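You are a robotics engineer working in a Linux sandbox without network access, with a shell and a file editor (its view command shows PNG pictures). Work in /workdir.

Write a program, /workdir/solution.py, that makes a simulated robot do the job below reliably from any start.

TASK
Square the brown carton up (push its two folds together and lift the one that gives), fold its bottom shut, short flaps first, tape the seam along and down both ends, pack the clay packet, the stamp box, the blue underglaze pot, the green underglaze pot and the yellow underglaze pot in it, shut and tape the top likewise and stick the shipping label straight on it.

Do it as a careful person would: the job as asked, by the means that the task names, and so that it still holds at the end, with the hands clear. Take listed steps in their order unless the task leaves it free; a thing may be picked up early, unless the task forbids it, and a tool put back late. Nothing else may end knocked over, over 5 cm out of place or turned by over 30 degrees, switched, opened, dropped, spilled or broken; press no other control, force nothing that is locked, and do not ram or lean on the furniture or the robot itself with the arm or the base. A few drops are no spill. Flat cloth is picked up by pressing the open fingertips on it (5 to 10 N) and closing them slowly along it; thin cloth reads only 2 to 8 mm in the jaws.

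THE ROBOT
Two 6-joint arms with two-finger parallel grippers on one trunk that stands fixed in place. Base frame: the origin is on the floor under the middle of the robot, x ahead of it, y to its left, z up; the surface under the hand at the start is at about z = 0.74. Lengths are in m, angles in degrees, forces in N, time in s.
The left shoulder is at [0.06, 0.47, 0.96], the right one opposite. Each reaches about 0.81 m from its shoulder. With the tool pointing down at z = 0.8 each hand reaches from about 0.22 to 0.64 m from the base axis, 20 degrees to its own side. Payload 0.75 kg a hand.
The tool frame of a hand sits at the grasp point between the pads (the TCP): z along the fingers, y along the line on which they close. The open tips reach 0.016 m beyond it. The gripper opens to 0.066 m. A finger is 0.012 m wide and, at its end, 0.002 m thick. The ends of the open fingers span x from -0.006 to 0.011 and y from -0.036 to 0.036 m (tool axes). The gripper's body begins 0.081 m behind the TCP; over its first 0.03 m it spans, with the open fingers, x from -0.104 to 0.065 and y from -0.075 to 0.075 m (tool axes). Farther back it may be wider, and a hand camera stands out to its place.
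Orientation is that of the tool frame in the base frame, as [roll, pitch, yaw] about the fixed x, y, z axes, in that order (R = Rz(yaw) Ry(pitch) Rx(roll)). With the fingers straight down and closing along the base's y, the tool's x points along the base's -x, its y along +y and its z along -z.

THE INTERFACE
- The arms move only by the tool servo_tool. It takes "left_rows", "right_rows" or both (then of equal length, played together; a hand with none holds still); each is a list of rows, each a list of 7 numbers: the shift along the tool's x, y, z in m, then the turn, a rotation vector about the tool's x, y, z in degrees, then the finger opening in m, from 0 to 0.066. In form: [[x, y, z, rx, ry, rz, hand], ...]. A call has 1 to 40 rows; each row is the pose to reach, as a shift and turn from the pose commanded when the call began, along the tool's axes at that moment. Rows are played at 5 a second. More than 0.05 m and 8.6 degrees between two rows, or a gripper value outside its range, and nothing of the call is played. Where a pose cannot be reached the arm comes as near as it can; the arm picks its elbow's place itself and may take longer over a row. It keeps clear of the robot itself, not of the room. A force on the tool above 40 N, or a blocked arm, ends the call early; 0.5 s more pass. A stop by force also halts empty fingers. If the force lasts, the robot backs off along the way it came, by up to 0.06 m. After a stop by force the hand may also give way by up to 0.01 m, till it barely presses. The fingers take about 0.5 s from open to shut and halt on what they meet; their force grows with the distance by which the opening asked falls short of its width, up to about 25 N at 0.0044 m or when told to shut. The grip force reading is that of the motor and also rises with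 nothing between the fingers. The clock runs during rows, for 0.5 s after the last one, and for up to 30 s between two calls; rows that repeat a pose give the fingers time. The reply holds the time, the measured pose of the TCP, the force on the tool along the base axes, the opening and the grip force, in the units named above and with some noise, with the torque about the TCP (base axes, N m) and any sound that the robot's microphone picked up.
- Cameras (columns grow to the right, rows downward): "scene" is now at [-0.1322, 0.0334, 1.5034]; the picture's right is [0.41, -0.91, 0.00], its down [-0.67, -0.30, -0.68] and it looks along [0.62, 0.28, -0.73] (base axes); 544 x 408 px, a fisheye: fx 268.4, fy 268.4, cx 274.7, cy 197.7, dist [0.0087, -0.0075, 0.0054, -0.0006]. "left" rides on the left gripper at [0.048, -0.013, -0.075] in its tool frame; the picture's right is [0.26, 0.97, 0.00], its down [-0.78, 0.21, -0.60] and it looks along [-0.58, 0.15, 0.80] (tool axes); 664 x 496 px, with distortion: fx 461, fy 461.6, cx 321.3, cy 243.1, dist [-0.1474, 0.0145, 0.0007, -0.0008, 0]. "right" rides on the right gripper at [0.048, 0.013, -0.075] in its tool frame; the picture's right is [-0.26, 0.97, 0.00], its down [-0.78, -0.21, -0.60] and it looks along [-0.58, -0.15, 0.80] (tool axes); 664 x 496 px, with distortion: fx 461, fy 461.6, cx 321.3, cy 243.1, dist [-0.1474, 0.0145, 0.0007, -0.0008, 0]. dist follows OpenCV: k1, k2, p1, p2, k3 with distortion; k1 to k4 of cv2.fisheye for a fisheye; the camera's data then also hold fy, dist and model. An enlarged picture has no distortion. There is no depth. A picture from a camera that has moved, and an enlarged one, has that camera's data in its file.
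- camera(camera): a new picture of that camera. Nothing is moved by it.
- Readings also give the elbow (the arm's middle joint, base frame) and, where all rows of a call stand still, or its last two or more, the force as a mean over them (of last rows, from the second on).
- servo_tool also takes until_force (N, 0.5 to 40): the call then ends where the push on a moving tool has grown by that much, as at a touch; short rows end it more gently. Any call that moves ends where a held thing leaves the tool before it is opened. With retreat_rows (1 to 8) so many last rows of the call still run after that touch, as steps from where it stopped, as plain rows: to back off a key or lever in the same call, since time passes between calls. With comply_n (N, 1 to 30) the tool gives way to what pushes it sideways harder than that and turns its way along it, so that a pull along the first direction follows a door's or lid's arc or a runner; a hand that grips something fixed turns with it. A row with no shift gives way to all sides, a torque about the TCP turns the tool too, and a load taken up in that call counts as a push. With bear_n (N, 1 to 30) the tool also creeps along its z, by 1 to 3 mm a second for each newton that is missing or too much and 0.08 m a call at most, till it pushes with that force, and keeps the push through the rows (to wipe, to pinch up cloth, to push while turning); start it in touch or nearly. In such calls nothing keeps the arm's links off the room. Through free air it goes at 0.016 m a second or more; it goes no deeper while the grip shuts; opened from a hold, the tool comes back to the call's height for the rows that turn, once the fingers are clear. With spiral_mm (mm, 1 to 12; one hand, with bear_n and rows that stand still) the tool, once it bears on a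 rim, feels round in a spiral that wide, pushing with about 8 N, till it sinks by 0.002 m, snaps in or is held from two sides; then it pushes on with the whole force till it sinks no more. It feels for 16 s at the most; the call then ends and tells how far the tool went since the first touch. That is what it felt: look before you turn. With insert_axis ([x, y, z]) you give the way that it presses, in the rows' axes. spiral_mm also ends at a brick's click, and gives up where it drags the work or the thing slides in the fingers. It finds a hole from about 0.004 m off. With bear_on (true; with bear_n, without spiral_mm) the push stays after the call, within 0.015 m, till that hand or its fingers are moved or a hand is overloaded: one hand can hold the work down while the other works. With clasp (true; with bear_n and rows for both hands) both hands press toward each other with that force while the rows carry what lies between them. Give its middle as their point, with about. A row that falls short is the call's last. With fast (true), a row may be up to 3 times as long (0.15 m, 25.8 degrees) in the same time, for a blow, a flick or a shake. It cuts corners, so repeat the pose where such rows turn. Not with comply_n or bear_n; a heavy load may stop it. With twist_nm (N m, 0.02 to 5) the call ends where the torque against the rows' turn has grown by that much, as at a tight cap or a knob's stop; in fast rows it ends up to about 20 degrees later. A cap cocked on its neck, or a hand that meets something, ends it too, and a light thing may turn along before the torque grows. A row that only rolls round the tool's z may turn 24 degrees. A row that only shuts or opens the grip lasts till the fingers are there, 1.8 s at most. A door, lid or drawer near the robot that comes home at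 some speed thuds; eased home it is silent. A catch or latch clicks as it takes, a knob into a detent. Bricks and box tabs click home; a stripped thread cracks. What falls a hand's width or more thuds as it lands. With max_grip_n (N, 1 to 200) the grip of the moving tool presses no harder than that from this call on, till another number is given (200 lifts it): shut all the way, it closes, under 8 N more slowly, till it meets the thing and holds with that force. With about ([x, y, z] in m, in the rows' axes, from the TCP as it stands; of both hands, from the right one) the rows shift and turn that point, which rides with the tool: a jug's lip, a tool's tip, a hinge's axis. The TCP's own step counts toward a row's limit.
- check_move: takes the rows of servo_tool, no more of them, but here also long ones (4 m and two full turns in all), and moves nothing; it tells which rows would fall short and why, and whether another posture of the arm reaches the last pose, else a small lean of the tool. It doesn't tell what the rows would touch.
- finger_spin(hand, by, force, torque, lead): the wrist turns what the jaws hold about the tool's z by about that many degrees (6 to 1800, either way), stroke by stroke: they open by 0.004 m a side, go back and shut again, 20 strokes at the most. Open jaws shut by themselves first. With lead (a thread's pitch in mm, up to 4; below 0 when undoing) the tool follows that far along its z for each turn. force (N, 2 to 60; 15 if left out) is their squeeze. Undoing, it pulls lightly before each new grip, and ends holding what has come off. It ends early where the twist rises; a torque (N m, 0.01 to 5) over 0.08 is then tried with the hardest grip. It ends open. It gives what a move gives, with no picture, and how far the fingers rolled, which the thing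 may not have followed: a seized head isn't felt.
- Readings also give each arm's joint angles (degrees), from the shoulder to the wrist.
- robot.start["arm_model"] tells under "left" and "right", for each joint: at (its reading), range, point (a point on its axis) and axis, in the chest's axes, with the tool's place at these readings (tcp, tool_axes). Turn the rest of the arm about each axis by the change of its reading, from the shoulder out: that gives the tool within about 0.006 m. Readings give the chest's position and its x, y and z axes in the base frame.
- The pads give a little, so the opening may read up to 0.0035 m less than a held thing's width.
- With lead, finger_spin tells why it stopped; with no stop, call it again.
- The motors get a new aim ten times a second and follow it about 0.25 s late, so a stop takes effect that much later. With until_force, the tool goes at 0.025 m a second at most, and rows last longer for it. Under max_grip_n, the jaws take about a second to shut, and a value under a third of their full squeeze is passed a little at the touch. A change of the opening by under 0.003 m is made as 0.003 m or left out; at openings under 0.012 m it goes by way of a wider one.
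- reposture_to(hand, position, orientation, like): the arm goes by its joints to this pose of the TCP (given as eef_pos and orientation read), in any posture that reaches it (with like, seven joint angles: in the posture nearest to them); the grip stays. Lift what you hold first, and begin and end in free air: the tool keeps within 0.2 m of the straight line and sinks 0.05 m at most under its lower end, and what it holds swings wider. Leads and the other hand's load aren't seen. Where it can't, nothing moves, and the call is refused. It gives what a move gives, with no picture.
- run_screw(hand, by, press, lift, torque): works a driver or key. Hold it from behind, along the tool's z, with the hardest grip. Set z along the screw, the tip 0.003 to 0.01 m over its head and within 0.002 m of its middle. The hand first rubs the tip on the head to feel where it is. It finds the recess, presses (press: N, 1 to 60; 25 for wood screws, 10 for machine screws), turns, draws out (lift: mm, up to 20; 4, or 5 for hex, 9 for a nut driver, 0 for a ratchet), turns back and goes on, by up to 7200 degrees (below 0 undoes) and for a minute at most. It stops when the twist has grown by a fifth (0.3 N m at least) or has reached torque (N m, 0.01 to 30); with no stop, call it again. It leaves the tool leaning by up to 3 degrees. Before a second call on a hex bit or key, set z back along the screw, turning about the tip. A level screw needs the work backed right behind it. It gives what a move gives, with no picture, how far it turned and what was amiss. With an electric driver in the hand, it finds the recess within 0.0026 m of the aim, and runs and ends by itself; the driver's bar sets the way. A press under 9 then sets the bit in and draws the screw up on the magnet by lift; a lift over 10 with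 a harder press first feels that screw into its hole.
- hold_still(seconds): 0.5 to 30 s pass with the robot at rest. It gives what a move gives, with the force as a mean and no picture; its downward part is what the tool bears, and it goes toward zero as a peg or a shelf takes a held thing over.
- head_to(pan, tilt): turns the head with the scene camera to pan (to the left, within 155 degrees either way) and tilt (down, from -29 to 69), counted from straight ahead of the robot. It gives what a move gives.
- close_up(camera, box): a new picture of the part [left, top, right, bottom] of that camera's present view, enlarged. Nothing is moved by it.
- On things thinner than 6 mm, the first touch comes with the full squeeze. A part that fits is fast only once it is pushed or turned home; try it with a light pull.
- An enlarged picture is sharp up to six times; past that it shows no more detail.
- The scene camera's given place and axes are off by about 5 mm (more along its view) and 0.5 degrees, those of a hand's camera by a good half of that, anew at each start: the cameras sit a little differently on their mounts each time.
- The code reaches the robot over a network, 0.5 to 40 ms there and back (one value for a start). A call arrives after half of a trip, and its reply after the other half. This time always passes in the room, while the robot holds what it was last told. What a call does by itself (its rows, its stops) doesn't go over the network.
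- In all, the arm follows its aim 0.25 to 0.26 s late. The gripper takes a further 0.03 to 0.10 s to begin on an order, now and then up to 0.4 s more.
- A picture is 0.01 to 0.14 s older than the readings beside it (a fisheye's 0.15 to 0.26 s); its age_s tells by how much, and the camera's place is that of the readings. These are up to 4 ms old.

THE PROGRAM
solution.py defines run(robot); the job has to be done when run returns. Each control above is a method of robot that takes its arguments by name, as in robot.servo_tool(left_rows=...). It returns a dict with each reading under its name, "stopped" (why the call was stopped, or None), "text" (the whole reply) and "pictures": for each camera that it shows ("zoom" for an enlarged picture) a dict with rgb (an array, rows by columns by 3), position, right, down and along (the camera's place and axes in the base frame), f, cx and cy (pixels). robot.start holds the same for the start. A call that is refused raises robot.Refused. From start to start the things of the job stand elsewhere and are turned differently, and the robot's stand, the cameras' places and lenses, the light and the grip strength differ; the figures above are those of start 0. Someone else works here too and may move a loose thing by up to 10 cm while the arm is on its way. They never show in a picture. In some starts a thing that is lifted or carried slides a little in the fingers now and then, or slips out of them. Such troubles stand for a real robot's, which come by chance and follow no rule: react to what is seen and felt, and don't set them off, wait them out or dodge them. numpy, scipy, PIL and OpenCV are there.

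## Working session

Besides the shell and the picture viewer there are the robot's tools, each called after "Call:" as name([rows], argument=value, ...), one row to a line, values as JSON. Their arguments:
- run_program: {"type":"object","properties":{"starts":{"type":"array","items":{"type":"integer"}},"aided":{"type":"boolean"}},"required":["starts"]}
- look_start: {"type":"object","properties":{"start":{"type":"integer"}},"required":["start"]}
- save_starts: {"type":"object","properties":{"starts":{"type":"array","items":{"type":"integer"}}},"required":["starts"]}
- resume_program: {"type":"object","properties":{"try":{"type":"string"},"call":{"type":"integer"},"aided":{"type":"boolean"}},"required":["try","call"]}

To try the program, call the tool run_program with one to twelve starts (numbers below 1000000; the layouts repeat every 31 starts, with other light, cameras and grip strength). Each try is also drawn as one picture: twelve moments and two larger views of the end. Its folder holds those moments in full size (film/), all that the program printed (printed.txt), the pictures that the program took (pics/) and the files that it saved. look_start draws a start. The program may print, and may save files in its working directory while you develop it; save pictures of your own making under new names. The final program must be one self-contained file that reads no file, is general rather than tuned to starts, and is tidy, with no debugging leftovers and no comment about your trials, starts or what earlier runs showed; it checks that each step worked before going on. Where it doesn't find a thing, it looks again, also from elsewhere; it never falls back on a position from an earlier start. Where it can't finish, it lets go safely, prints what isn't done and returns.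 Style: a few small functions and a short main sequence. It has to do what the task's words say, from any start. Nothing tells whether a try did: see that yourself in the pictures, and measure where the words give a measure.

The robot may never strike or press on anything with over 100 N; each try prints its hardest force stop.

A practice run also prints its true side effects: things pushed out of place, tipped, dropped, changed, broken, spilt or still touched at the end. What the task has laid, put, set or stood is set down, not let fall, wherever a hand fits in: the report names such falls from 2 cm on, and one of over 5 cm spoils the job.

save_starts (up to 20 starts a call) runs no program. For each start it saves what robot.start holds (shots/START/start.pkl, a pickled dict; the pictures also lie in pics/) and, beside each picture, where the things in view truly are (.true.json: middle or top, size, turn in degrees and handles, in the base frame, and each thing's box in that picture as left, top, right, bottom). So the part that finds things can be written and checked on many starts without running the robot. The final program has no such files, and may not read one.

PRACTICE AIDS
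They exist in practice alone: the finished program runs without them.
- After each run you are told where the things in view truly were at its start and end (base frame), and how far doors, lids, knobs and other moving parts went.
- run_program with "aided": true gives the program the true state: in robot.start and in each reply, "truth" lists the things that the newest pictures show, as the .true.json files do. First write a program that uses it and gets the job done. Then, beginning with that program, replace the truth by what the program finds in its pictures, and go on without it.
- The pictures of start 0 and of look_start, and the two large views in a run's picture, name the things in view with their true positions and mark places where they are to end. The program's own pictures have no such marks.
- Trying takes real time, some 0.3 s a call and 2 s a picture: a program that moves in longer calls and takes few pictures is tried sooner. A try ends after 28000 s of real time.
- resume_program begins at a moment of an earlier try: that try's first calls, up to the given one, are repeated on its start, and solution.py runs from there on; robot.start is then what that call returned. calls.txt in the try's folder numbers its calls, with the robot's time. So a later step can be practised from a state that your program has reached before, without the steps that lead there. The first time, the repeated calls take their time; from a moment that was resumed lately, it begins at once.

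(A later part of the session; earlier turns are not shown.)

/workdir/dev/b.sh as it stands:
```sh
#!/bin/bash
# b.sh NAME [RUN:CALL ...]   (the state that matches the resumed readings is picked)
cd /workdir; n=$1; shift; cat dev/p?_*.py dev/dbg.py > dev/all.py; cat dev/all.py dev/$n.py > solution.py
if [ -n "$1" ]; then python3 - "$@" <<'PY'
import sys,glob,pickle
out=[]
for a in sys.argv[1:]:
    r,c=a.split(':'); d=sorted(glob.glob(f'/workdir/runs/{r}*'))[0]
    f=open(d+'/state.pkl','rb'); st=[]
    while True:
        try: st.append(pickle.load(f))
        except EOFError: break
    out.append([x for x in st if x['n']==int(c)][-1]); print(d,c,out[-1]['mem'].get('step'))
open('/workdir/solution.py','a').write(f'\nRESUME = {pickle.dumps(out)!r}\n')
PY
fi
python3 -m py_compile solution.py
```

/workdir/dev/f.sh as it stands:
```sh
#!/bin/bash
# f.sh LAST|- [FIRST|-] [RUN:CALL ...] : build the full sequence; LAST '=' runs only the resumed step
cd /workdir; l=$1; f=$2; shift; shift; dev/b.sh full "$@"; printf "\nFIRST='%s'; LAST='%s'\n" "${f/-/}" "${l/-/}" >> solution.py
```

View /workdir/tmp/m.png

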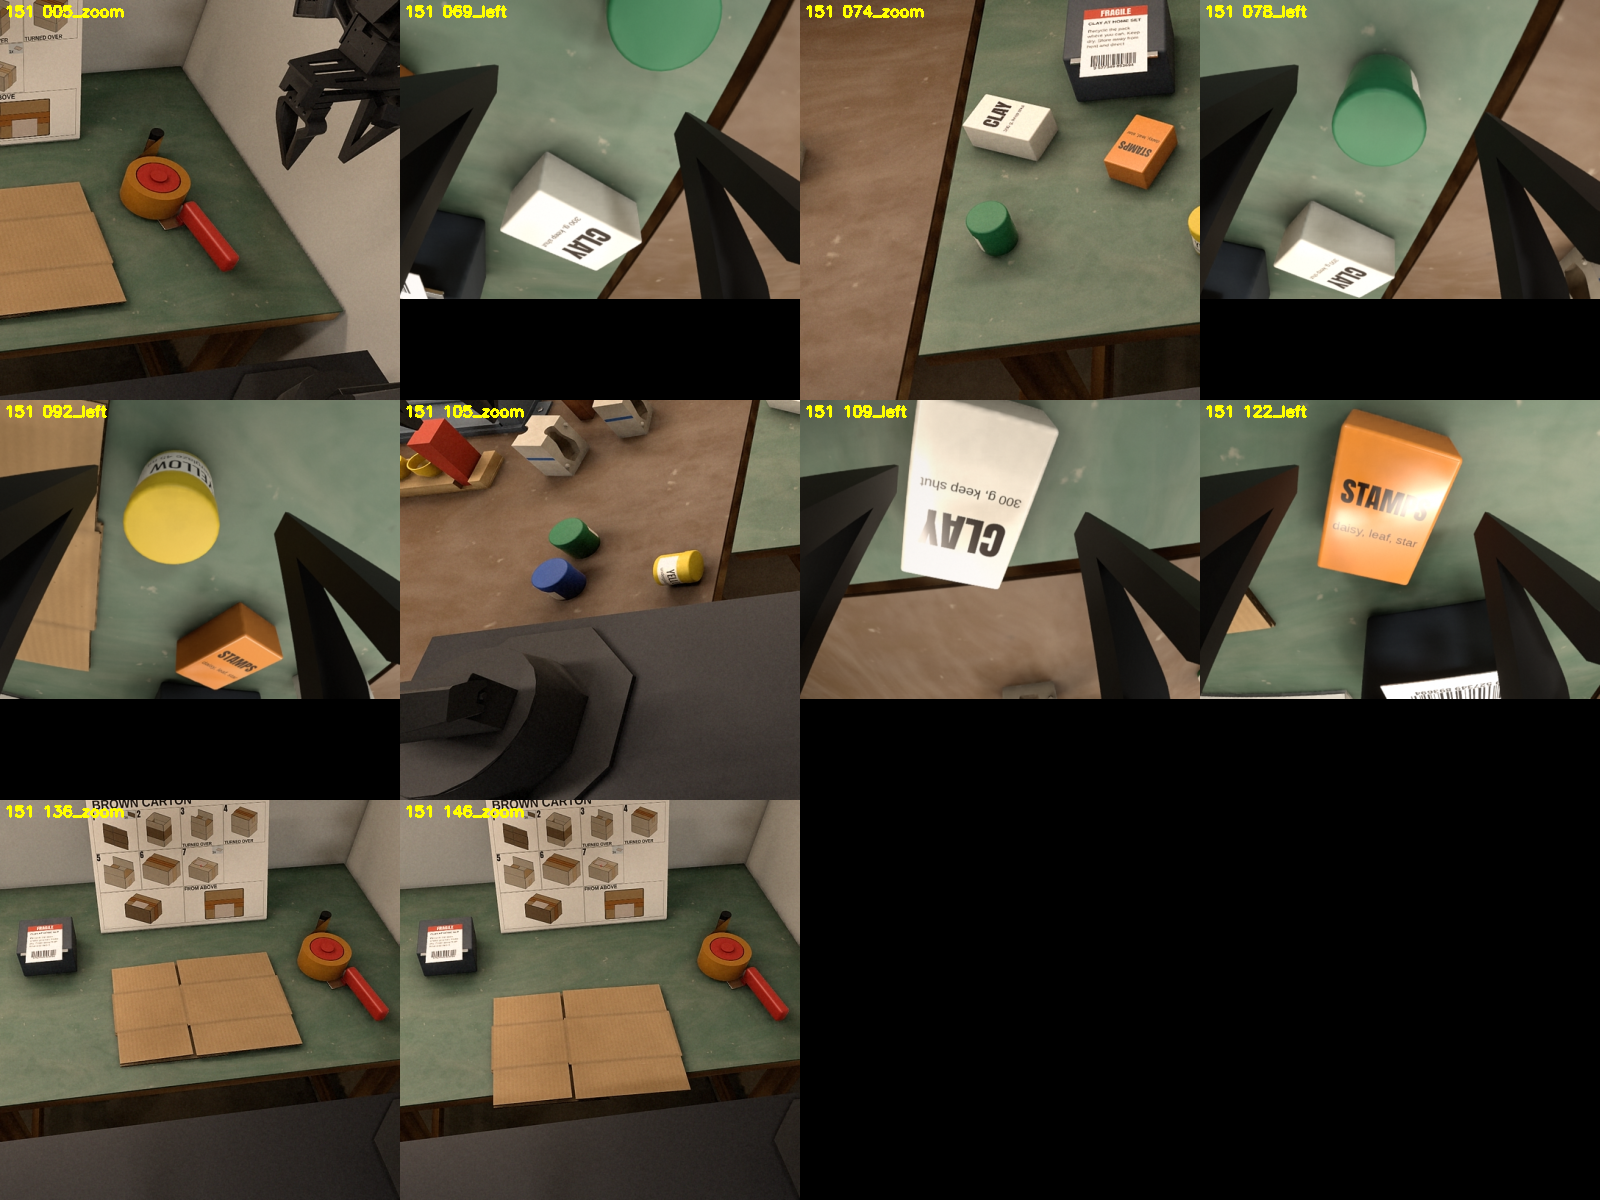

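```bash
cd /workdir && dev/f.sh - - >/dev/null; tail -n 8 solution.py | cut -c1-120; cat dev/s.py | head -40
```

```text
NAMES='cal clear open stand spread short long flip flare pack back short2 long2 label'.split()
def main(b):
    b.quiet=True; B=b.bench=b.bench or Bench(b); b.mem['step']=b.mem.get('step','cal').replace('bring','spread')
    if B.box and B.box.flaps is None: B.box=B.box._replace(flaps=np.zeros(4))
    for i in range(NAMES.index(FIRST or b.mem['step']),NAMES.index(b.mem['step'] if LAST=='=' else LAST or NAMES[-1])+1)
        b.mem['step']=NAMES[i]; log('##',NAMES[i],b.n); persist(b,B,STEPS[i][1])

FIRST=''; LAST=''
#!/usr/bin/env python3
# s.py RUN... : one compact line per start
import sys,glob,re
for r in sys.argv[1:]:
  for d in sorted(glob.glob(f'/workdir/runs/{r}*')):
    out=[]; n={}
    for l in open(d+'/log.txt'):
        l=l.strip().replace('np.float64','')
        if l.startswith('##'): out.append('#'+':'.join(l.split()[1:]))
        elif l.startswith('!') and 'heard' not in l:
            m=re.match(r'! (\d+) (\S+) stopped in row (\d+) \((\w)\w+ \w+\): (.{0,26})',l)
            out.append('!'+(f"{m[1]} {'>'.join(m[2].split('>')[-2:])} {m[4]} {m[5]}" if m else l[2:60])+';')
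        elif l.startswith('!') and re.search('thud|crack|tear|clat|bang',l): out.append('!'+re.sub(r' \S+ heard:','',l[2:])[:40]+';')
        elif l.startswith('strip'): out.append('['+re.sub(r"[\[\]' ]+",' ',l[6:]).replace('rip','r').strip()+']')
        elif l.startswith('shows'): out.append('w'+l.split()[2])
        elif l.startswith(('stuck','FAIL','off','again','BLOCK')): out.append(re.sub(r" q[-0-9,]*|[(')]",'',l)[:170]+';')
        elif re.match(r'\d+ errors',l): out.append('c'+l.split()[-3]+'/'+l.split()[-1])
        elif l.startswith('over '): out.append('o'+l.split(',')[-1].strip("')"))
        elif l.startswith('clasp'): out.append('('+l.split()[1]+')')
        elif re.match(r'\d+ box',l): out.append('b')
        elif re.match(r'\d+ tube',l): out.append('t'+l.split()[3].split(',')[1])
        elif re.match(r'\d+ flat',l): out.append('f')
        elif l.startswith('gun ') and 'score' not in l: out.append('g')
    out=[o for o in out if not re.match(r'!\d+ set_down>gets_through . the force on the tool chan',o)]
    print(d.split('/')[-1],re.sub(r'(?<=\bb) (?=b\b)|(?<=b) (?=b\b)','',' '.join(out)), open(d+'/printed.txt').read()[-200:].strip())
```

Call:
run_program(starts=[153,154,155,156,157,158,159,160,161,162,163,164], aided=true)

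```text
start 153: the program ran to its end; ended at 1145 s after 551 calls; force stops 0; side effects: none; picture: runs/153_start153/film.png
truly, at the start (base frame, m): brown carton middle [0.465, -0.074, 0.742], turned -99.0 degrees; clay packet middle [0.361, 0.208, 0.759], turned 133.0 degrees; brown carton inside top [0.416, -0.067, 0.818], turned -99.0 degrees; stamp box middle [0.478, 0.199, 0.756], turned 85.0 degrees; blue underglaze pot middle [0.393, 0.317, 0.763], turned 101.0 degrees; green underglaze pot middle [0.444, 0.105, 0.763], turned 153.0 degrees; yellow underglaze pot middle [0.513, 0.293, 0.763], turned -92.0 degrees; shipping label middle [0.654, 0.251, 0.815], turned -80.0 degrees; brown carton left bottom flap middle [0.381, -0.026, 0.748], turned to 0.0 degrees (shut 90.0, open 0.0); brown carton front bottom flap middle [0.372, -0.06, 0.742], turned to 0.0 degrees (shut 90.0, open 0.0); brown carton left wall middle [0.47, -0.039, 0.748], turned to 2.0 degrees (shut 90.0, open 0.0); brown carton back bottom flap middle [0.35, -0.208, 0.751], turned to 0.0 degrees (shut 90.0, open 0.0); brown carton back wall middle [0.442, -0.222, 0.751], turned to 178.0 degrees (shut 90.0, open 0.0); brown carton left top flap middle [0.559, -0.053, 0.748], turned to 0.0 degrees (shut 90.0, open 0.0); brown carton front top flap middle [0.557, -0.088, 0.742], turned to 0.0 degrees (shut 90.0, open 0.0); middle mould piece middle [0.55, 0.579, 0.779], turned -85.0 degrees
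truly, at the end (base frame, m): brown carton middle [0.433, -0.037, 0.797], turned -38.0 degrees; yellow underglaze pot middle [0.374, -0.087, 0.768], turned -40.0 degrees; shipping label middle [0.408, -0.079, 0.855], turned -128.0 degrees; middle mould piece middle [0.485, 0.664, 0.779], turned -98.0 degrees; middle mould piece middle [0.55, 0.579, 0.779], turned -85.0 degrees; brown carton back top flap middle [0.367, -0.132, 0.853], turned to 90.3 degrees (shut 90.0, open 0.0); brown carton back wall middle [0.343, -0.162, 0.797], turned to 92.0 degrees (shut 90.0, open 0.0); brown carton right top flap middle [0.446, -0.146, 0.848], turned to 91.3 degrees (shut 90.0, open 0.0); red tape gun middle [0.595, -0.461, 0.769], turned -11.0 degrees
truly, parts that move: brown carton left bottom flap turns from 90 (shut) to 0 (open) degrees: 0 at the start, -1.5 to 154.7 on the way, 89.7 at the end; brown carton front bottom flap turns from 90 (shut) to 0 (open) degrees: 0 at the start, -32.9 to 90.7 on the way, 90 at the end; brown carton left wall turns from 90 (shut) to 0 (open) degrees: 2 at the start, 2 to 135 on the way, 88 at the end; brown carton back bottom flap turns from 90 (shut) to 0 (open) degrees: 0 at the start, -32.4 to 90.5 on the way, 90 at the end; brown carton back wall turns from 90 (shut) to 0 (open) degrees: 178 at the start, 45 to 178 on the way, 92 at the end; brown carton left top flap turns from 90 (shut) to 0 (open) degrees: 0 at the start, -85 to 156.5 on the way, 94.3 at the end; brown carton front top flap turns from 90 (shut) to 0 (open) degrees: 0 at the start, -123.6 to 90.5 on the way, 90.4 at the end; brown carton right bottom flap turns from 90 (shut) to 0 (open) degrees: -0 at the start, -0.3 to 158.8 on the way, 89.7 at the end

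start 154: the program ran to its end; ended at 1154 s after 556 calls; force stops 0; side effects: none; picture: runs/153_start154/film.png
truly, at the start (base frame, m): brown carton middle [0.475, -0.053, 0.742], turned -90.0 degrees; clay packet middle [0.383, 0.2, 0.759], turned -173.0 degrees; brown carton inside top [0.425, -0.053, 0.818], turned -90.0 degrees; stamp box middle [0.578, 0.299, 0.756], turned -81.0 degrees; blue underglaze pot middle [0.477, 0.337, 0.763], turned -27.0 degrees; green underglaze pot middle [0.32, 0.306, 0.763], turned 95.0 degrees; yellow underglaze pot middle [0.572, 0.086, 0.763], turned -109.0 degrees; shipping label middle [0.635, 0.192, 0.815], turned -90.0 degrees; brown carton front bottom flap middle [0.381, -0.053, 0.742], turned to 0.0 degrees (shut 90.0, open 0.0); brown carton left bottom flap middle [0.385, -0.018, 0.748], turned to 0.0 degrees (shut 90.0, open 0.0); brown carton back bottom flap middle [0.381, -0.203, 0.751], turned to 0.0 degrees (shut 90.0, open 0.0); brown carton left wall middle [0.475, -0.018, 0.748], turned to 2.0 degrees (shut 90.0, open 0.0); brown carton back wall middle [0.475, -0.203, 0.751], turned to 178.0 degrees (shut 90.0, open 0.0); brown carton left top flap middle [0.565, -0.018, 0.748], turned to 0.0 degrees (shut 90.0, open 0.0); brown carton front top flap middle [0.569, -0.053, 0.742], turned to 0.0 degrees (shut 90.0, open 0.0); brown carton back top flap middle [0.569, -0.203, 0.751], turned to 0.0 degrees (shut 90.0, open 0.0)
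truly, at the end (base frame, m): brown carton middle [0.438, -0.04, 0.797], turned -40.0 degrees; yellow underglaze pot middle [0.377, -0.088, 0.768], turned -62.0 degrees; shipping label middle [0.416, -0.079, 0.855], turned -130.0 degrees; middle mould piece middle [0.485, 0.663, 0.779], turned -98.0 degrees; middle mould piece middle [0.55, 0.578, 0.779], turned -85.0 degrees; red tape gun middle [0.529, -0.435, 0.769], turned 13.0 degrees; brown carton back top flap middle [0.368, -0.132, 0.853], turned to 90.3 degrees (shut 90.0, open 0.0); brown carton back wall middle [0.344, -0.162, 0.797], turned to 92.4 degrees (shut 90.0, open 0.0); brown carton right top flap middle [0.446, -0.149, 0.849], turned to 90.8 degrees (shut 90.0, open 0.0); brown carton right wall middle [0.477, -0.172, 0.797], turned to 87.6 degrees (shut 90.0, open 0.0)
truly, parts that move: brown carton front bottom flap turns from 90 (shut) to 0 (open) degrees: 0 at the start, -31.3 to 90.5 on the way, 90 at the end; brown carton left bottom flap turns from 90 (shut) to 0 (open) degrees: 0 at the start, -2.5 to 155.4 on the way, 89.7 at the end; brown carton back bottom flap turns from 90 (shut) to 0 (open) degrees: 0 at the start, -34.8 to 90.5 on the way, 90 at the end; brown carton left wall turns from 90 (shut) to 0 (open) degrees: 2 at the start, 2 to 135 on the way, 87.6 at the end; brown carton back wall turns from 90 (shut) to 0 (open) degrees: 178 at the start, 45 to 178 on the way, 92.4 at the end; brown carton left top flap turns from 90 (shut) to 0 (open) degrees: 0 at the start, -84.7 to 156.4 on the way, 94.3 at the end; brown carton front top flap turns from 90 (shut) to 0 (open) degrees: 0 at the start, -122.4 to 90.5 on the way, 90.4 at the end; brown carton back top flap turns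 from 90 (shut) to 0 (open) degrees: 0 at the start, -31.4 to 90.5 on the way, 90.3 at the end

start 155: the program ran to its end; ended at 1214 s after 587 calls; force stops 0; side effects: none; picture: runs/153_start155/film.png
truly, at the start (base frame, m): brown carton middle [0.505, -0.125, 0.742], turned -101.0 degrees; clay packet middle [0.501, 0.227, 0.759], turned 25.0 degrees; brown carton inside top [0.457, -0.115, 0.818], turned -101.0 degrees; stamp box middle [0.595, 0.136, 0.756], turned 179.0 degrees; blue underglaze pot middle [0.381, 0.132, 0.763], turned 164.0 degrees; green underglaze pot middle [0.59, 0.282, 0.763], turned 2.0 degrees; yellow underglaze pot middle [0.491, 0.107, 0.763], turned -40.0 degrees; shipping label middle [0.692, 0.205, 0.815], turned -115.0 degrees; brown carton left bottom flap middle [0.424, -0.073, 0.748], turned to 0.0 degrees (shut 90.0, open 0.0); brown carton front bottom flap middle [0.413, -0.107, 0.742], turned to 0.0 degrees (shut 90.0, open 0.0); label feeder middle [0.716, 0.194, 0.777], turned -115.0 degrees; brown carton back bottom flap middle [0.386, -0.255, 0.751], turned to 0.0 degrees (shut 90.0, open 0.0); brown carton left wall middle [0.512, -0.09, 0.748], turned to 2.0 degrees (shut 90.0, open 0.0); middle mould piece middle [0.6, 0.528, 0.779], turned -85.0 degrees; brown carton back wall middle [0.478, -0.272, 0.751], turned to 178.0 degrees (shut 90.0, open 0.0); brown carton left top flap middle [0.6, -0.107, 0.748], turned to 0.0 degrees (shut 90.0, open 0.0)
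truly, at the end (base frame, m): brown carton middle [0.476, -0.045, 0.797], turned -39.0 degrees; yellow underglaze pot middle [0.419, -0.094, 0.766], turned 8.0 degrees; shipping label middle [0.447, -0.085, 0.855], turned -130.0 degrees; middle mould piece middle [0.535, 0.613, 0.779], turned -98.0 degrees; brown carton back top flap middle [0.408, -0.138, 0.853], turned to 90.1 degrees (shut 90.0, open 0.0); brown carton back wall middle [0.384, -0.167, 0.797], turned to 92.6 degrees (shut 90.0, open 0.0); middle mould piece middle [0.6, 0.528, 0.779], turned -85.0 degrees; brown carton right top flap middle [0.486, -0.154, 0.849], turned to 90.1 degrees (shut 90.0, open 0.0); red wedge middle [0.525, 0.736, 0.797], turned -90.0 degrees
truly, parts that move: brown carton left bottom flap turns from 90 (shut) to 0 (open) degrees: 0 at the start, -5.3 to 147 on the way, 89.7 at the end; brown carton front bottom flap turns from 90 (shut) to 0 (open) degrees: 0 at the start, -32.3 to 90.4 on the way, 90 at the end; brown carton back bottom flap turns from 90 (shut) to 0 (open) degrees: 0 at the start, -32.2 to 90.4 on the way, 90 at the end; brown carton left wall turns from 90 (shut) to 0 (open) degrees: 2 at the start, 2 to 135 on the way, 87.4 at the end; brown carton back wall turns from 90 (shut) to 0 (open) degrees: 178 at the start, 45 to 178 on the way, 92.6 at the end; brown carton left top flap turns from 90 (shut) to 0 (open) degrees: 0 at the start, -84.5 to 150.3 on the way, 90.6 at the end; brown carton right bottom flap turns from 90 (shut) to 0 (open) degrees: -0 at the start, -0 to 158.2 on the way, 89.7 at the end; brown carton front top flap turns from 90 (shut) to 0 (open) degrees: 0 at the start, -128.8 to 90.4 on the way, 90.3 at the end

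start 156: the program ran to its end; ended at 1172 s after 571 calls; force stops 0; side effects: none; picture: runs/153_start156/film.png
truly, at the start (base frame, m): brown carton middle [0.4, -0.123, 0.742], turned -75.0 degrees; clay packet middle [0.319, 0.255, 0.759], turned 60.0 degrees; brown carton inside top [0.352, -0.136, 0.818], turned -75.0 degrees; stamp box middle [0.437, 0.167, 0.756], turned -42.0 degrees; blue underglaze pot middle [0.304, 0.118, 0.763], turned -109.0 degrees; green underglaze pot middle [0.544, 0.303, 0.763], turned -123.0 degrees; yellow underglaze pot middle [0.596, -0.082, 0.763], turned 82.0 degrees; shipping label middle [0.561, 0.171, 0.815], turned -121.0 degrees; brown carton left bottom flap middle [0.304, -0.113, 0.748], turned to 0.0 degrees (shut 90.0, open 0.0); brown carton front bottom flap middle [0.31, -0.148, 0.742], turned to 0.0 degrees (shut 90.0, open 0.0); brown carton left wall middle [0.391, -0.09, 0.748], turned to 2.0 degrees (shut 90.0, open 0.0); brown carton left top flap middle [0.478, -0.066, 0.748], turned to 0.0 degrees (shut 90.0, open 0.0); brown carton back bottom flap middle [0.349, -0.293, 0.751], turned to 0.0 degrees (shut 90.0, open 0.0); brown carton front top flap middle [0.491, -0.099, 0.742], turned to 0.0 degrees (shut 90.0, open 0.0); brown carton back wall middle [0.439, -0.268, 0.751], turned to 178.0 degrees (shut 90.0, open 0.0); label feeder middle [0.584, 0.158, 0.777], turned -121.0 degrees
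truly, at the end (base frame, m): brown carton middle [0.432, -0.043, 0.797], turned -41.0 degrees; yellow underglaze pot middle [0.372, -0.089, 0.768], turned 150.0 degrees; shipping label middle [0.405, -0.079, 0.855], turned -131.0 degrees; middle mould piece middle [0.435, 0.613, 0.779], turned -98.0 degrees; middle mould piece middle [0.5, 0.528, 0.779], turned -85.0 degrees; red tape gun middle [0.502, -0.439, 0.769], turned 15.0 degrees; red wedge middle [0.425, 0.736, 0.797], turned -90.0 degrees; brown carton back top flap middle [0.361, -0.135, 0.853], turned to 90.3 degrees (shut 90.0, open 0.0); pressure block middle [0.545, 0.615, 0.775], turned -86.0 degrees; brown carton right top flap middle [0.439, -0.153, 0.849], turned to 90.6 degrees (shut 90.0, open 0.0); brown carton back wall middle [0.336, -0.164, 0.797], turned to 92.5 degrees (shut 90.0, open 0.0); brown carton right wall middle [0.469, -0.176, 0.797], turned to 87.5 degrees (shut 90.0, open 0.0)
truly, parts that move: brown carton left bottom flap turns from 90 (shut) to 0 (open) degrees: 0 at the start, -2.7 to 154 on the way, 89.7 at the end; brown carton front bottom flap turns from 90 (shut) to 0 (open) degrees: 0 at the start, -31.1 to 90.6 on the way, 90 at the end; brown carton left wall turns from 90 (shut) to 0 (open) degrees: 2 at the start, 2 to 135 on the way, 87.5 at the end; brown carton left top flap turns from 90 (shut) to 0 (open) degrees: 0 at the start, -85.4 to 156.2 on the way, 93.4 at the end; brown carton back bottom flap turns from 90 (shut) to 0 (open) degrees: 0 at the start, -35.2 to 90.5 on the way, 90 at the end; brown carton front top flap turns from 90 (shut) to 0 (open) degrees: 0 at the start, -118.4 to 90.4 on the way, 90.4 at the end; brown carton back wall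 turns from 90 (shut) to 0 (open) degrees: 178 at the start, 45 to 178 on the way, 92.5 at the end; brown carton back top flap turns from 90 (shut) to 0 (open) degrees: 0 at the start, -32.7 to 90.5 on the way, 90.3 at the end

start 157: the program ran to its end; ended at 1171 s after 564 calls; force stops 0; side effects: none; picture: runs/153_start157/film.png
truly, at the start (base frame, m): brown carton middle [0.481, -0.156, 0.742], turned -82.0 degrees; clay packet middle [0.501, 0.221, 0.759], turned 177.0 degrees; brown carton inside top [0.431, -0.163, 0.818], turned -82.0 degrees; stamp box middle [0.509, 0.056, 0.756], turned -89.0 degrees; blue underglaze pot middle [0.349, 0.126, 0.763], turned -142.0 degrees; green underglaze pot middle [0.418, 0.014, 0.763], turned -58.0 degrees; yellow underglaze pot middle [0.426, 0.182, 0.763], turned 85.0 degrees; shipping label middle [0.616, 0.2, 0.815], turned -93.0 degrees; brown carton left bottom flap middle [0.387, -0.133, 0.748], turned to 0.0 degrees (shut 90.0, open 0.0); brown carton front bottom flap middle [0.388, -0.169, 0.742], turned to 0.0 degrees (shut 90.0, open 0.0); brown carton left wall middle [0.476, -0.121, 0.748], turned to 2.0 degrees (shut 90.0, open 0.0); brown carton back bottom flap middle [0.408, -0.317, 0.751], turned to 0.0 degrees (shut 90.0, open 0.0); brown carton back wall middle [0.501, -0.304, 0.751], turned to 178.0 degrees (shut 90.0, open 0.0); brown carton left top flap middle [0.565, -0.109, 0.748], turned to 0.0 degrees (shut 90.0, open 0.0); brown carton front top flap middle [0.573, -0.143, 0.742], turned to 0.0 degrees (shut 90.0, open 0.0); brown carton back top flap middle [0.594, -0.291, 0.751], turned to 0.0 degrees (shut 90.0, open 0.0)
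truly, at the end (base frame, m): brown carton middle [0.436, -0.036, 0.797], turned -40.0 degrees; yellow underglaze pot middle [0.373, -0.084, 0.768], turned 135.0 degrees; shipping label middle [0.408, -0.073, 0.855], turned -130.0 degrees; middle mould piece middle [0.485, 0.564, 0.779], turned -98.0 degrees; middle mould piece middle [0.55, 0.479, 0.779], turned -85.0 degrees; red wedge middle [0.475, 0.686, 0.797], turned -90.0 degrees; brown carton back top flap middle [0.366, -0.128, 0.853], turned to 90.2 degrees (shut 90.0, open 0.0); brown carton back wall middle [0.341, -0.158, 0.797], turned to 92.5 degrees (shut 90.0, open 0.0); brown carton right top flap middle [0.444, -0.146, 0.849], turned to 90.7 degrees (shut 90.0, open 0.0); pressure block middle [0.595, 0.565, 0.775], turned -86.0 degrees; slip funnel middle [0.475, 0.737, 0.769], turned -90.0 degrees; brown carton right wall middle [0.474, -0.169, 0.797], turned to 87.5 degrees (shut 90.0, open 0.0)
truly, parts that move: brown carton left bottom flap turns from 90 (shut) to 0 (open) degrees: 0 at the start, -1.1 to 154.1 on the way, 89.7 at the end; brown carton front bottom flap turns from 90 (shut) to 0 (open) degrees: 0 at the start, -32.3 to 90.4 on the way, 90 at the end; brown carton left wall turns from 90 (shut) to 0 (open) degrees: 2 at the start, 2 to 135 on the way, 87.5 at the end; brown carton back bottom flap turns from 90 (shut) to 0 (open) degrees: 0 at the start, -34.3 to 90.5 on the way, 90 at the end; brown carton back wall turns from 90 (shut) to 0 (open) degrees: 178 at the start, 45 to 178 on the way, 92.5 at the end; brown carton left top flap turns from 90 (shut) to 0 (open) degrees: 0 at the start, -85.4 to 156.3 on the way, 94 at the end; brown carton front top flap turns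 from 90 (shut) to 0 (open) degrees: 0 at the start, -124.3 to 90.4 on the way, 90.4 at the end; brown carton back top flap turns from 90 (shut) to 0 (open) degrees: 0 at the start, -32.1 to 90.4 on the way, 90.2 at the end

start 158: the program ran to its end; ended at 1158 s after 541 calls; force stops 0; side effects: carton back top is still touched; carton front top is still touched; picture: runs/153_start158/film.png
truly, at the start (base frame, m): brown carton middle [0.361, -0.134, 0.742], turned -11.0 degrees; clay packet middle [0.554, 0.242, 0.759], turned -22.0 degrees; brown carton inside top [0.351, -0.183, 0.818], turned -11.0 degrees; stamp box middle [0.425, 0.062, 0.756], turned -95.0 degrees; blue underglaze pot middle [0.548, 0.125, 0.763], turned 167.0 degrees; green underglaze pot middle [0.381, 0.168, 0.763], turned 168.0 degrees; yellow underglaze pot middle [0.31, 0.076, 0.763], turned -85.0 degrees; shipping label middle [0.629, 0.1, 0.815], turned -88.0 degrees; brown carton left wall middle [0.326, -0.127, 0.748], turned to 2.0 degrees (shut 90.0, open 0.0); brown carton left top flap middle [0.344, -0.039, 0.748], turned to 0.0 degrees (shut 90.0, open 0.0); brown carton left bottom flap middle [0.309, -0.216, 0.748], turned to 0.0 degrees (shut 90.0, open 0.0); brown carton front top flap middle [0.379, -0.042, 0.742], turned to 0.0 degrees (shut 90.0, open 0.0); brown carton front bottom flap middle [0.343, -0.226, 0.742], turned to 0.0 degrees (shut 90.0, open 0.0); brown carton back wall middle [0.508, -0.163, 0.751], turned to 178.0 degrees (shut 90.0, open 0.0); brown carton back top flap middle [0.526, -0.071, 0.751], turned to 0.0 degrees (shut 90.0, open 0.0); brown carton back bottom flap middle [0.49, -0.255, 0.751], turned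 to 0.0 degrees (shut 90.0, open 0.0)
truly, at the end (base frame, m): yellow underglaze pot middle [0.365, -0.11, 0.768], turned -24.0 degrees; shipping label middle [0.629, 0.1, 0.815], turned -88.0 degrees; brown carton left top flap middle [0.318, -0.081, 0.847], turned to 93.7 degrees (shut 90.0, open 0.0); brown carton front top flap middle [0.397, -0.091, 0.853], turned to 90.4 degrees (shut 90.0, open 0.0); brown carton left wall middle [0.286, -0.06, 0.797], turned to 87.5 degrees (shut 90.0, open 0.0); brown carton back top flap middle [0.358, -0.158, 0.853], turned to 90.5 degrees (shut 90.0, open 0.0); brown carton back wall middle [0.336, -0.189, 0.797], turned to 92.5 degrees (shut 90.0, open 0.0); brown carton right top flap middle [0.437, -0.168, 0.845], turned to 96.2 degrees (shut 90.0, open 0.0); brown carton back bottom flap middle [0.358, -0.158, 0.742], turned to 90.0 degrees (shut 90.0, open 0.0); brown carton right wall middle [0.469, -0.189, 0.797], turned to 87.5 degrees (shut 90.0, open 0.0); red tape gun middle [0.521, -0.359, 0.769], turned -161.0 degrees; label feeder middle [0.655, 0.101, 0.777], turned -88.0 degrees
truly, parts that move: brown carton left wall turns from 90 (shut) to 0 (open) degrees: 2 at the start, 2 to 135 on the way, 87.5 at the end; brown carton left top flap turns from 90 (shut) to 0 (open) degrees: 0 at the start, -84.8 to 155.6 on the way, 93.7 at the end; brown carton left bottom flap turns from 90 (shut) to 0 (open) degrees: 0 at the start, -2.2 to 152.9 on the way, 89.7 at the end; brown carton front top flap turns from 90 (shut) to 0 (open) degrees: 0 at the start, -123.5 to 90.4 on the way, 90.4 at the end; brown carton front bottom flap turns from 90 (shut) to 0 (open) degrees: 0 at the start, -34 to 90.5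 on the way, 90 at the end; brown carton back wall turns from 90 (shut) to 0 (open) degrees: 178 at the start, 45 to 178 on the way, 92.5 at the end; brown carton back top flap turns from 90 (shut) to 0 (open) degrees: 0 at the start, -33.5 to 90.5 on the way, 90.5 at the end; brown carton back bottom flap turns from 90 (shut) to 0 (open) degrees: 0 at the start, -34.2 to 90.5 on the way, 90 at the end

start 159: the program ran to its end; ended at 1170 s after 574 calls; force stops 0; side effects: none; picture: runs/153_start159/film.png
truly, at the start (base frame, m): brown carton middle [0.505, -0.113, 0.742], turned -109.0 degrees; clay packet middle [0.492, 0.232, 0.759], turned -147.0 degrees; brown carton inside top [0.458, -0.097, 0.818], turned -109.0 degrees; stamp box middle [0.433, 0.072, 0.756], turned 70.0 degrees; blue underglaze pot middle [0.313, 0.171, 0.763], turned 173.0 degrees; green underglaze pot middle [0.348, 0.104, 0.763], turned 59.0 degrees; yellow underglaze pot middle [0.373, 0.293, 0.763], turned -79.0 degrees; shipping label middle [0.635, 0.142, 0.815], turned -90.0 degrees; brown carton left bottom flap middle [0.431, -0.051, 0.748], turned to 0.0 degrees (shut 90.0, open 0.0); brown carton front bottom flap middle [0.416, -0.083, 0.742], turned to 0.0 degrees (shut 90.0, open 0.0); brown carton back bottom flap middle [0.368, -0.225, 0.751], turned to 0.0 degrees (shut 90.0, open 0.0); brown carton left wall middle [0.516, -0.08, 0.748], turned to 2.0 degrees (shut 90.0, open 0.0); label feeder middle [0.661, 0.142, 0.777], turned -90.0 degrees; brown carton back wall middle [0.457, -0.255, 0.751], turned to 178.0 degrees (shut 90.0, open 0.0); brown carton left top flap middle [0.602, -0.109, 0.748], turned to 0.0 degrees (shut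 90.0, open 0.0); brown carton front top flap middle [0.594, -0.143, 0.742], turned to 0.0 degrees (shut 90.0, open 0.0)
truly, at the end (base frame, m): brown carton middle [0.431, -0.038, 0.797], turned -40.0 degrees; yellow underglaze pot middle [0.372, -0.085, 0.768], turned -27.0 degrees; shipping label middle [0.41, -0.079, 0.855], turned -130.0 degrees; middle mould piece middle [0.485, 0.613, 0.779], turned -98.0 degrees; middle mould piece middle [0.55, 0.528, 0.779], turned -85.0 degrees; red tape gun middle [0.528, -0.491, 0.769], turned 9.0 degrees; brown carton back top flap middle [0.362, -0.131, 0.853], turned to 90.3 degrees (shut 90.0, open 0.0); brown carton back wall middle [0.338, -0.16, 0.797], turned to 92.5 degrees (shut 90.0, open 0.0); brown carton right top flap middle [0.44, -0.147, 0.849], turned to 90.5 degrees (shut 90.0, open 0.0); red wedge middle [0.475, 0.736, 0.797], turned -90.0 degrees; brown carton right wall middle [0.471, -0.171, 0.797], turned to 87.5 degrees (shut 90.0, open 0.0); pressure block middle [0.595, 0.615, 0.775], turned -86.0 degrees
truly, parts that move: brown carton left bottom flap turns from 90 (shut) to 0 (open) degrees: 0 at the start, -1.5 to 154.9 on the way, 89.7 at the end; brown carton front bottom flap turns from 90 (shut) to 0 (open) degrees: 0 at the start, -30.9 to 90.5 on the way, 90 at the end; brown carton back bottom flap turns from 90 (shut) to 0 (open) degrees: 0 at the start, -32 to 90.5 on the way, 90 at the end; brown carton left wall turns from 90 (shut) to 0 (open) degrees: 2 at the start, 2 to 135 on the way, 87.5 at the end; brown carton back wall turns from 90 (shut) to 0 (open) degrees: 178 at the start, 45 to 178 on the way, 92.5 at the end; brown carton left top flap turns from 90 (shut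) to 0 (open) degrees: 0 at the start, -84.4 to 155.2 on the way, 93.1 at the end; brown carton front top flap turns from 90 (shut) to 0 (open) degrees: 0 at the start, -119.7 to 90.4 on the way, 90.4 at the end; brown carton right bottom flap turns from 90 (shut) to 0 (open) degrees: -0 at the start, -0 to 159.7 on the way, 89.7 at the end

start 160: the program ran to its end; ended at 1299 s after 636 calls; force stops 0; side effects: carton back top is still touched; carton front top is still touched; picture: runs/153_start160/film.png
truly, at the start (base frame, m): brown carton middle [0.388, -0.106, 0.742], turned -81.0 degrees; clay packet middle [0.54, 0.319, 0.759], turned -61.0 degrees; brown carton inside top [0.339, -0.114, 0.818], turned -81.0 degrees; stamp box middle [0.465, 0.139, 0.756], turned -99.0 degrees; blue underglaze pot middle [0.369, 0.176, 0.763], turned -87.0 degrees; green underglaze pot middle [0.318, 0.311, 0.763], turned 55.0 degrees; yellow underglaze pot middle [0.404, 0.058, 0.763], turned -6.0 degrees; shipping label middle [0.574, 0.174, 0.815], turned -92.0 degrees; brown carton left bottom flap middle [0.294, -0.086, 0.748], turned to 0.0 degrees (shut 90.0, open 0.0); brown carton front bottom flap middle [0.295, -0.121, 0.742], turned to 0.0 degrees (shut 90.0, open 0.0); brown carton left wall middle [0.382, -0.071, 0.748], turned to 2.0 degrees (shut 90.0, open 0.0); brown carton left top flap middle [0.471, -0.057, 0.748], turned to 0.0 degrees (shut 90.0, open 0.0); brown carton back bottom flap middle [0.319, -0.269, 0.751], turned to 0.0 degrees (shut 90.0, open 0.0); brown carton front top flap middle [0.481, -0.091, 0.742], turned to 0.0 degrees (shut 90.0, open 0.0); brown carton back wall middle [0.412, -0.254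, 0.751], turned to 178.0 degrees (shut 90.0, open 0.0); red wedge middle [0.425, 0.786, 0.797], turned -90.0 degrees
truly, at the end (base frame, m): yellow underglaze pot middle [0.38, -0.089, 0.764], turned 127.0 degrees; shipping label middle [0.574, 0.174, 0.815], turned -92.0 degrees; brown carton left top flap middle [0.334, -0.061, 0.847], turned to 93.8 degrees (shut 90.0, open 0.0); brown carton front top flap middle [0.414, -0.067, 0.853], turned to 90.4 degrees (shut 90.0, open 0.0); brown carton left wall middle [0.301, -0.042, 0.797], turned to 87.5 degrees (shut 90.0, open 0.0); brown carton back top flap middle [0.378, -0.136, 0.853], turned to 90.5 degrees (shut 90.0, open 0.0); brown carton back wall middle [0.358, -0.168, 0.797], turned to 92.5 degrees (shut 90.0, open 0.0); brown carton right top flap middle [0.458, -0.143, 0.845], turned to 96.3 degrees (shut 90.0, open 0.0); brown carton back bottom flap middle [0.378, -0.136, 0.742], turned to 90.0 degrees (shut 90.0, open 0.0); brown carton right wall middle [0.49, -0.162, 0.797], turned to 87.5 degrees (shut 90.0, open 0.0); label feeder middle [0.6, 0.173, 0.777], turned -92.0 degrees; leaflet middle [0.706, -0.136, 0.873], turned -97.0 degrees
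truly, parts that move: brown carton left bottom flap turns from 90 (shut) to 0 (open) degrees: 0 at the start, -3.9 to 153.9 on the way, 89.7 at the end; brown carton front bottom flap turns from 90 (shut) to 0 (open) degrees: 0 at the start, -28.4 to 90.4 on the way, 90 at the end; brown carton left wall turns from 90 (shut) to 0 (open) degrees: 2 at the start, 2 to 135 on the way, 87.5 at the end; brown carton left top flap turns from 90 (shut) to 0 (open) degrees: 0 at the start, -84.8 to 155.9 on the way, 93.8 at the end; brown carton back bottom flap turns from 90 (shut) to 0 (open) degrees: 0 at the start, -31.6 to 90.5 on the way, 90 at the end; brown carton front top flap turns from 90 (shut) to 0 (open) degrees: 0 at the start, -117.5 to 90.4 on the way, 90.4 at the end; brown carton back wall turns from 90 (shut) to 0 (open) degrees: 178 at the start, 45 to 178 on the way, 92.5 at the end; brown carton back top flap turns from 90 (shut) to 0 (open) degrees: 0 at the start, -30.5 to 90.5 on the way, 90.5 at the end

start 161: the program ran to its end; ended at 1151 s after 558 calls; force stops 0; side effects: none; picture: runs/153_start161/film.png
truly, at the start (base frame, m): brown carton middle [0.409, -0.134, 0.742], turned -70.0 degrees; clay packet middle [0.486, 0.18, 0.759], turned -129.0 degrees; brown carton inside top [0.362, -0.15, 0.818], turned -70.0 degrees; stamp box middle [0.43, 0.047, 0.756], turned -86.0 degrees; blue underglaze pot middle [0.298, 0.125, 0.763], turned 48.0 degrees; green underglaze pot middle [0.39, 0.123, 0.763], turned -71.0 degrees; yellow underglaze pot middle [0.332, 0.046, 0.763], turned 60.0 degrees; shipping label middle [0.587, 0.101, 0.815], turned -87.0 degrees; label feeder middle [0.613, 0.103, 0.777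], turned -87.0 degrees; brown carton left bottom flap middle [0.312, -0.131, 0.748], turned to 0.0 degrees (shut 90.0, open 0.0); brown carton front bottom flap middle [0.32, -0.165, 0.742], turned to 0.0 degrees (shut 90.0, open 0.0); brown carton left wall middle [0.397, -0.101, 0.748], turned to 2.0 degrees (shut 90.0, open 0.0); brown carton left top flap middle [0.481, -0.07, 0.748], turned to 0.0 degrees (shut 90.0, open 0.0); brown carton front top flap middle [0.497, -0.102, 0.742], turned to 0.0 degrees (shut 90.0, open 0.0); brown carton back bottom flap middle [0.371, -0.307, 0.751], turned to 0.0 degrees (shut 90.0, open 0.0); middle mould piece middle [0.5, 0.478, 0.779], turned -85.0 degrees
truly, at the end (base frame, m): brown carton middle [0.434, -0.042, 0.797], turned -42.0 degrees; yellow underglaze pot middle [0.374, -0.088, 0.768], turned 114.0 degrees; shipping label middle [0.409, -0.08, 0.855], turned -133.0 degrees; middle mould piece middle [0.435, 0.563, 0.779], turned -98.0 degrees; middle mould piece middle [0.5, 0.478, 0.779], turned -85.0 degrees; red wedge middle [0.425, 0.686, 0.797], turned -90.0 degrees; red tape gun middle [0.487, -0.49, 0.769], turned 12.0 degrees; pressure block middle [0.545, 0.565, 0.775], turned -86.0 degrees; brown carton back top flap middle [0.361, -0.132, 0.853], turned to 90.2 degrees (shut 90.0, open 0.0); brown carton right top flap middle [0.439, -0.151, 0.848], turned to 91.3 degrees (shut 90.0, open 0.0); brown carton back wall middle [0.336, -0.16, 0.797], turned to 92.0 degrees (shut 90.0, open 0.0); slip funnel middle [0.425, 0.737, 0.769], turned -90.0 degrees; brown carton right wall middle [0.468, -0.176, 0.797], turned to 88.0 degrees (shut 90.0, open 0.0)
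truly, parts that move: brown carton left bottom flap turns from 90 (shut) to 0 (open) degrees: 0 at the start, -2.3 to 154.6 on the way, 89.7 at the end; brown carton front bottom flap turns from 90 (shut) to 0 (open) degrees: 0 at the start, -32.1 to 90.9 on the way, 90 at the end; brown carton left wall turns from 90 (shut) to 0 (open) degrees: 2 at the start, 2 to 135 on the way, 88 at the end; brown carton left top flap turns from 90 (shut) to 0 (open) degrees: 0 at the start, -85.4 to 156.1 on the way, 94.1 at the end; brown carton front top flap turns from 90 (shut) to 0 (open) degrees: 0 at the start, -122.8 to 90.5 on the way, 90.4 at the end; brown carton back bottom flap turns from 90 (shut) to 0 (open) degrees: 0 at the start, -33.2 to 90.6 on the way, 90 at the end; brown carton back wall turns from 90 (shut) to 0 (open) degrees: 178 at the start, 45 to 178 on the way, 92 at the end; brown carton back top flap turns from 90 (shut) to 0 (open) degrees: 0 at the start, -32.1 to 90.7 on the way, 90.2 at the end

start 162: the program ran to its end; ended at 1127 s after 550 calls; force stops 0; side effects: none; picture: runs/153_start162/film.png
truly, at the start (base frame, m): brown carton middle [0.389, -0.074, 0.742], turned -76.0 degrees; clay packet middle [0.452, 0.282, 0.759], turned 64.0 degrees; brown carton inside top [0.341, -0.086, 0.818], turned -76.0 degrees; stamp box middle [0.468, 0.152, 0.756], turned 127.0 degrees; blue underglaze pot middle [0.366, 0.25, 0.763], turned 90.0 degrees; green underglaze pot middle [0.338, 0.159, 0.763], turned 139.0 degrees; yellow underglaze pot middle [0.324, 0.318, 0.763], turned -26.0 degrees; shipping label middle [0.59, 0.271, 0.815], turned -68.0 degrees; brown carton left bottom flap middle [0.294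, -0.061, 0.748], turned to 0.0 degrees (shut 90.0, open 0.0); brown carton front bottom flap middle [0.298, -0.096, 0.742], turned to 0.0 degrees (shut 90.0, open 0.0); brown carton left wall middle [0.381, -0.04, 0.748], turned to 2.0 degrees (shut 90.0, open 0.0); brown carton back bottom flap middle [0.333, -0.242, 0.751], turned to 0.0 degrees (shut 90.0, open 0.0); brown carton back wall middle [0.424, -0.22, 0.751], turned to 178.0 degrees (shut 90.0, open 0.0); brown carton left top flap middle [0.468, -0.019, 0.748], turned to 0.0 degrees (shut 90.0, open 0.0); label feeder middle [0.614, 0.281, 0.777], turned -68.0 degrees; brown carton front top flap middle [0.48, -0.052, 0.742], turned to 0.0 degrees (shut 90.0, open 0.0)
truly, at the end (base frame, m): brown carton middle [0.44, -0.042, 0.797], turned -40.0 degrees; yellow underglaze pot middle [0.381, -0.087, 0.768], turned 26.0 degrees; shipping label middle [0.413, -0.085, 0.855], turned -131.0 degrees; middle mould piece middle [0.5, 0.579, 0.779], turned -85.0 degrees; red tape gun middle [0.494, -0.426, 0.769], turned -9.0 degrees; middle mould piece middle [0.435, 0.664, 0.779], turned -98.0 degrees; brown carton back top flap middle [0.371, -0.134, 0.853], turned to 90.1 degrees (shut 90.0, open 0.0); brown carton back wall middle [0.347, -0.164, 0.797], turned to 92.6 degrees (shut 90.0, open 0.0); brown carton right top flap middle [0.449, -0.151, 0.849], turned to 90.7 degrees (shut 90.0, open 0.0); pressure block middle [0.545, 0.665, 0.775], turned -86.0 degrees; red wedge middle [0.425, 0.786, 0.797], turned -90.0 degrees; brown carton right wall middle [0.479, -0.174, 0.797], turned to 87.4 degrees (shut 90.0, open 0.0)
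truly, parts that move: brown carton left bottom flap turns from 90 (shut) to 0 (open) degrees: 0 at the start, -2.6 to 155.6 on the way, 89.7 at the end; brown carton front bottom flap turns from 90 (shut) to 0 (open) degrees: 0 at the start, -31.4 to 90.5 on the way, 90 at the end; brown carton left wall turns from 90 (shut) to 0 (open) degrees: 2 at the start, 2 to 135 on the way, 87.4 at the end; brown carton back bottom flap turns from 90 (shut) to 0 (open) degrees: 0 at the start, -34 to 90.5 on the way, 90 at the end; brown carton back wall turns from 90 (shut) to 0 (open) degrees: 178 at the start, 45 to 178 on the way, 92.6 at the end; brown carton left top flap turns from 90 (shut) to 0 (open) degrees: 0 at the start, -85.1 to 155.9 on the way, 93.9 at the end; brown carton front top flap turns from 90 (shut) to 0 (open) degrees: 0 at the start, -124.7 to 90.4 on the way, 90.4 at the end; brown carton back top flap turns from 90 (shut) to 0 (open) degrees: 0 at the start, -32.8 to 90.5 on the way, 90.1 at the end

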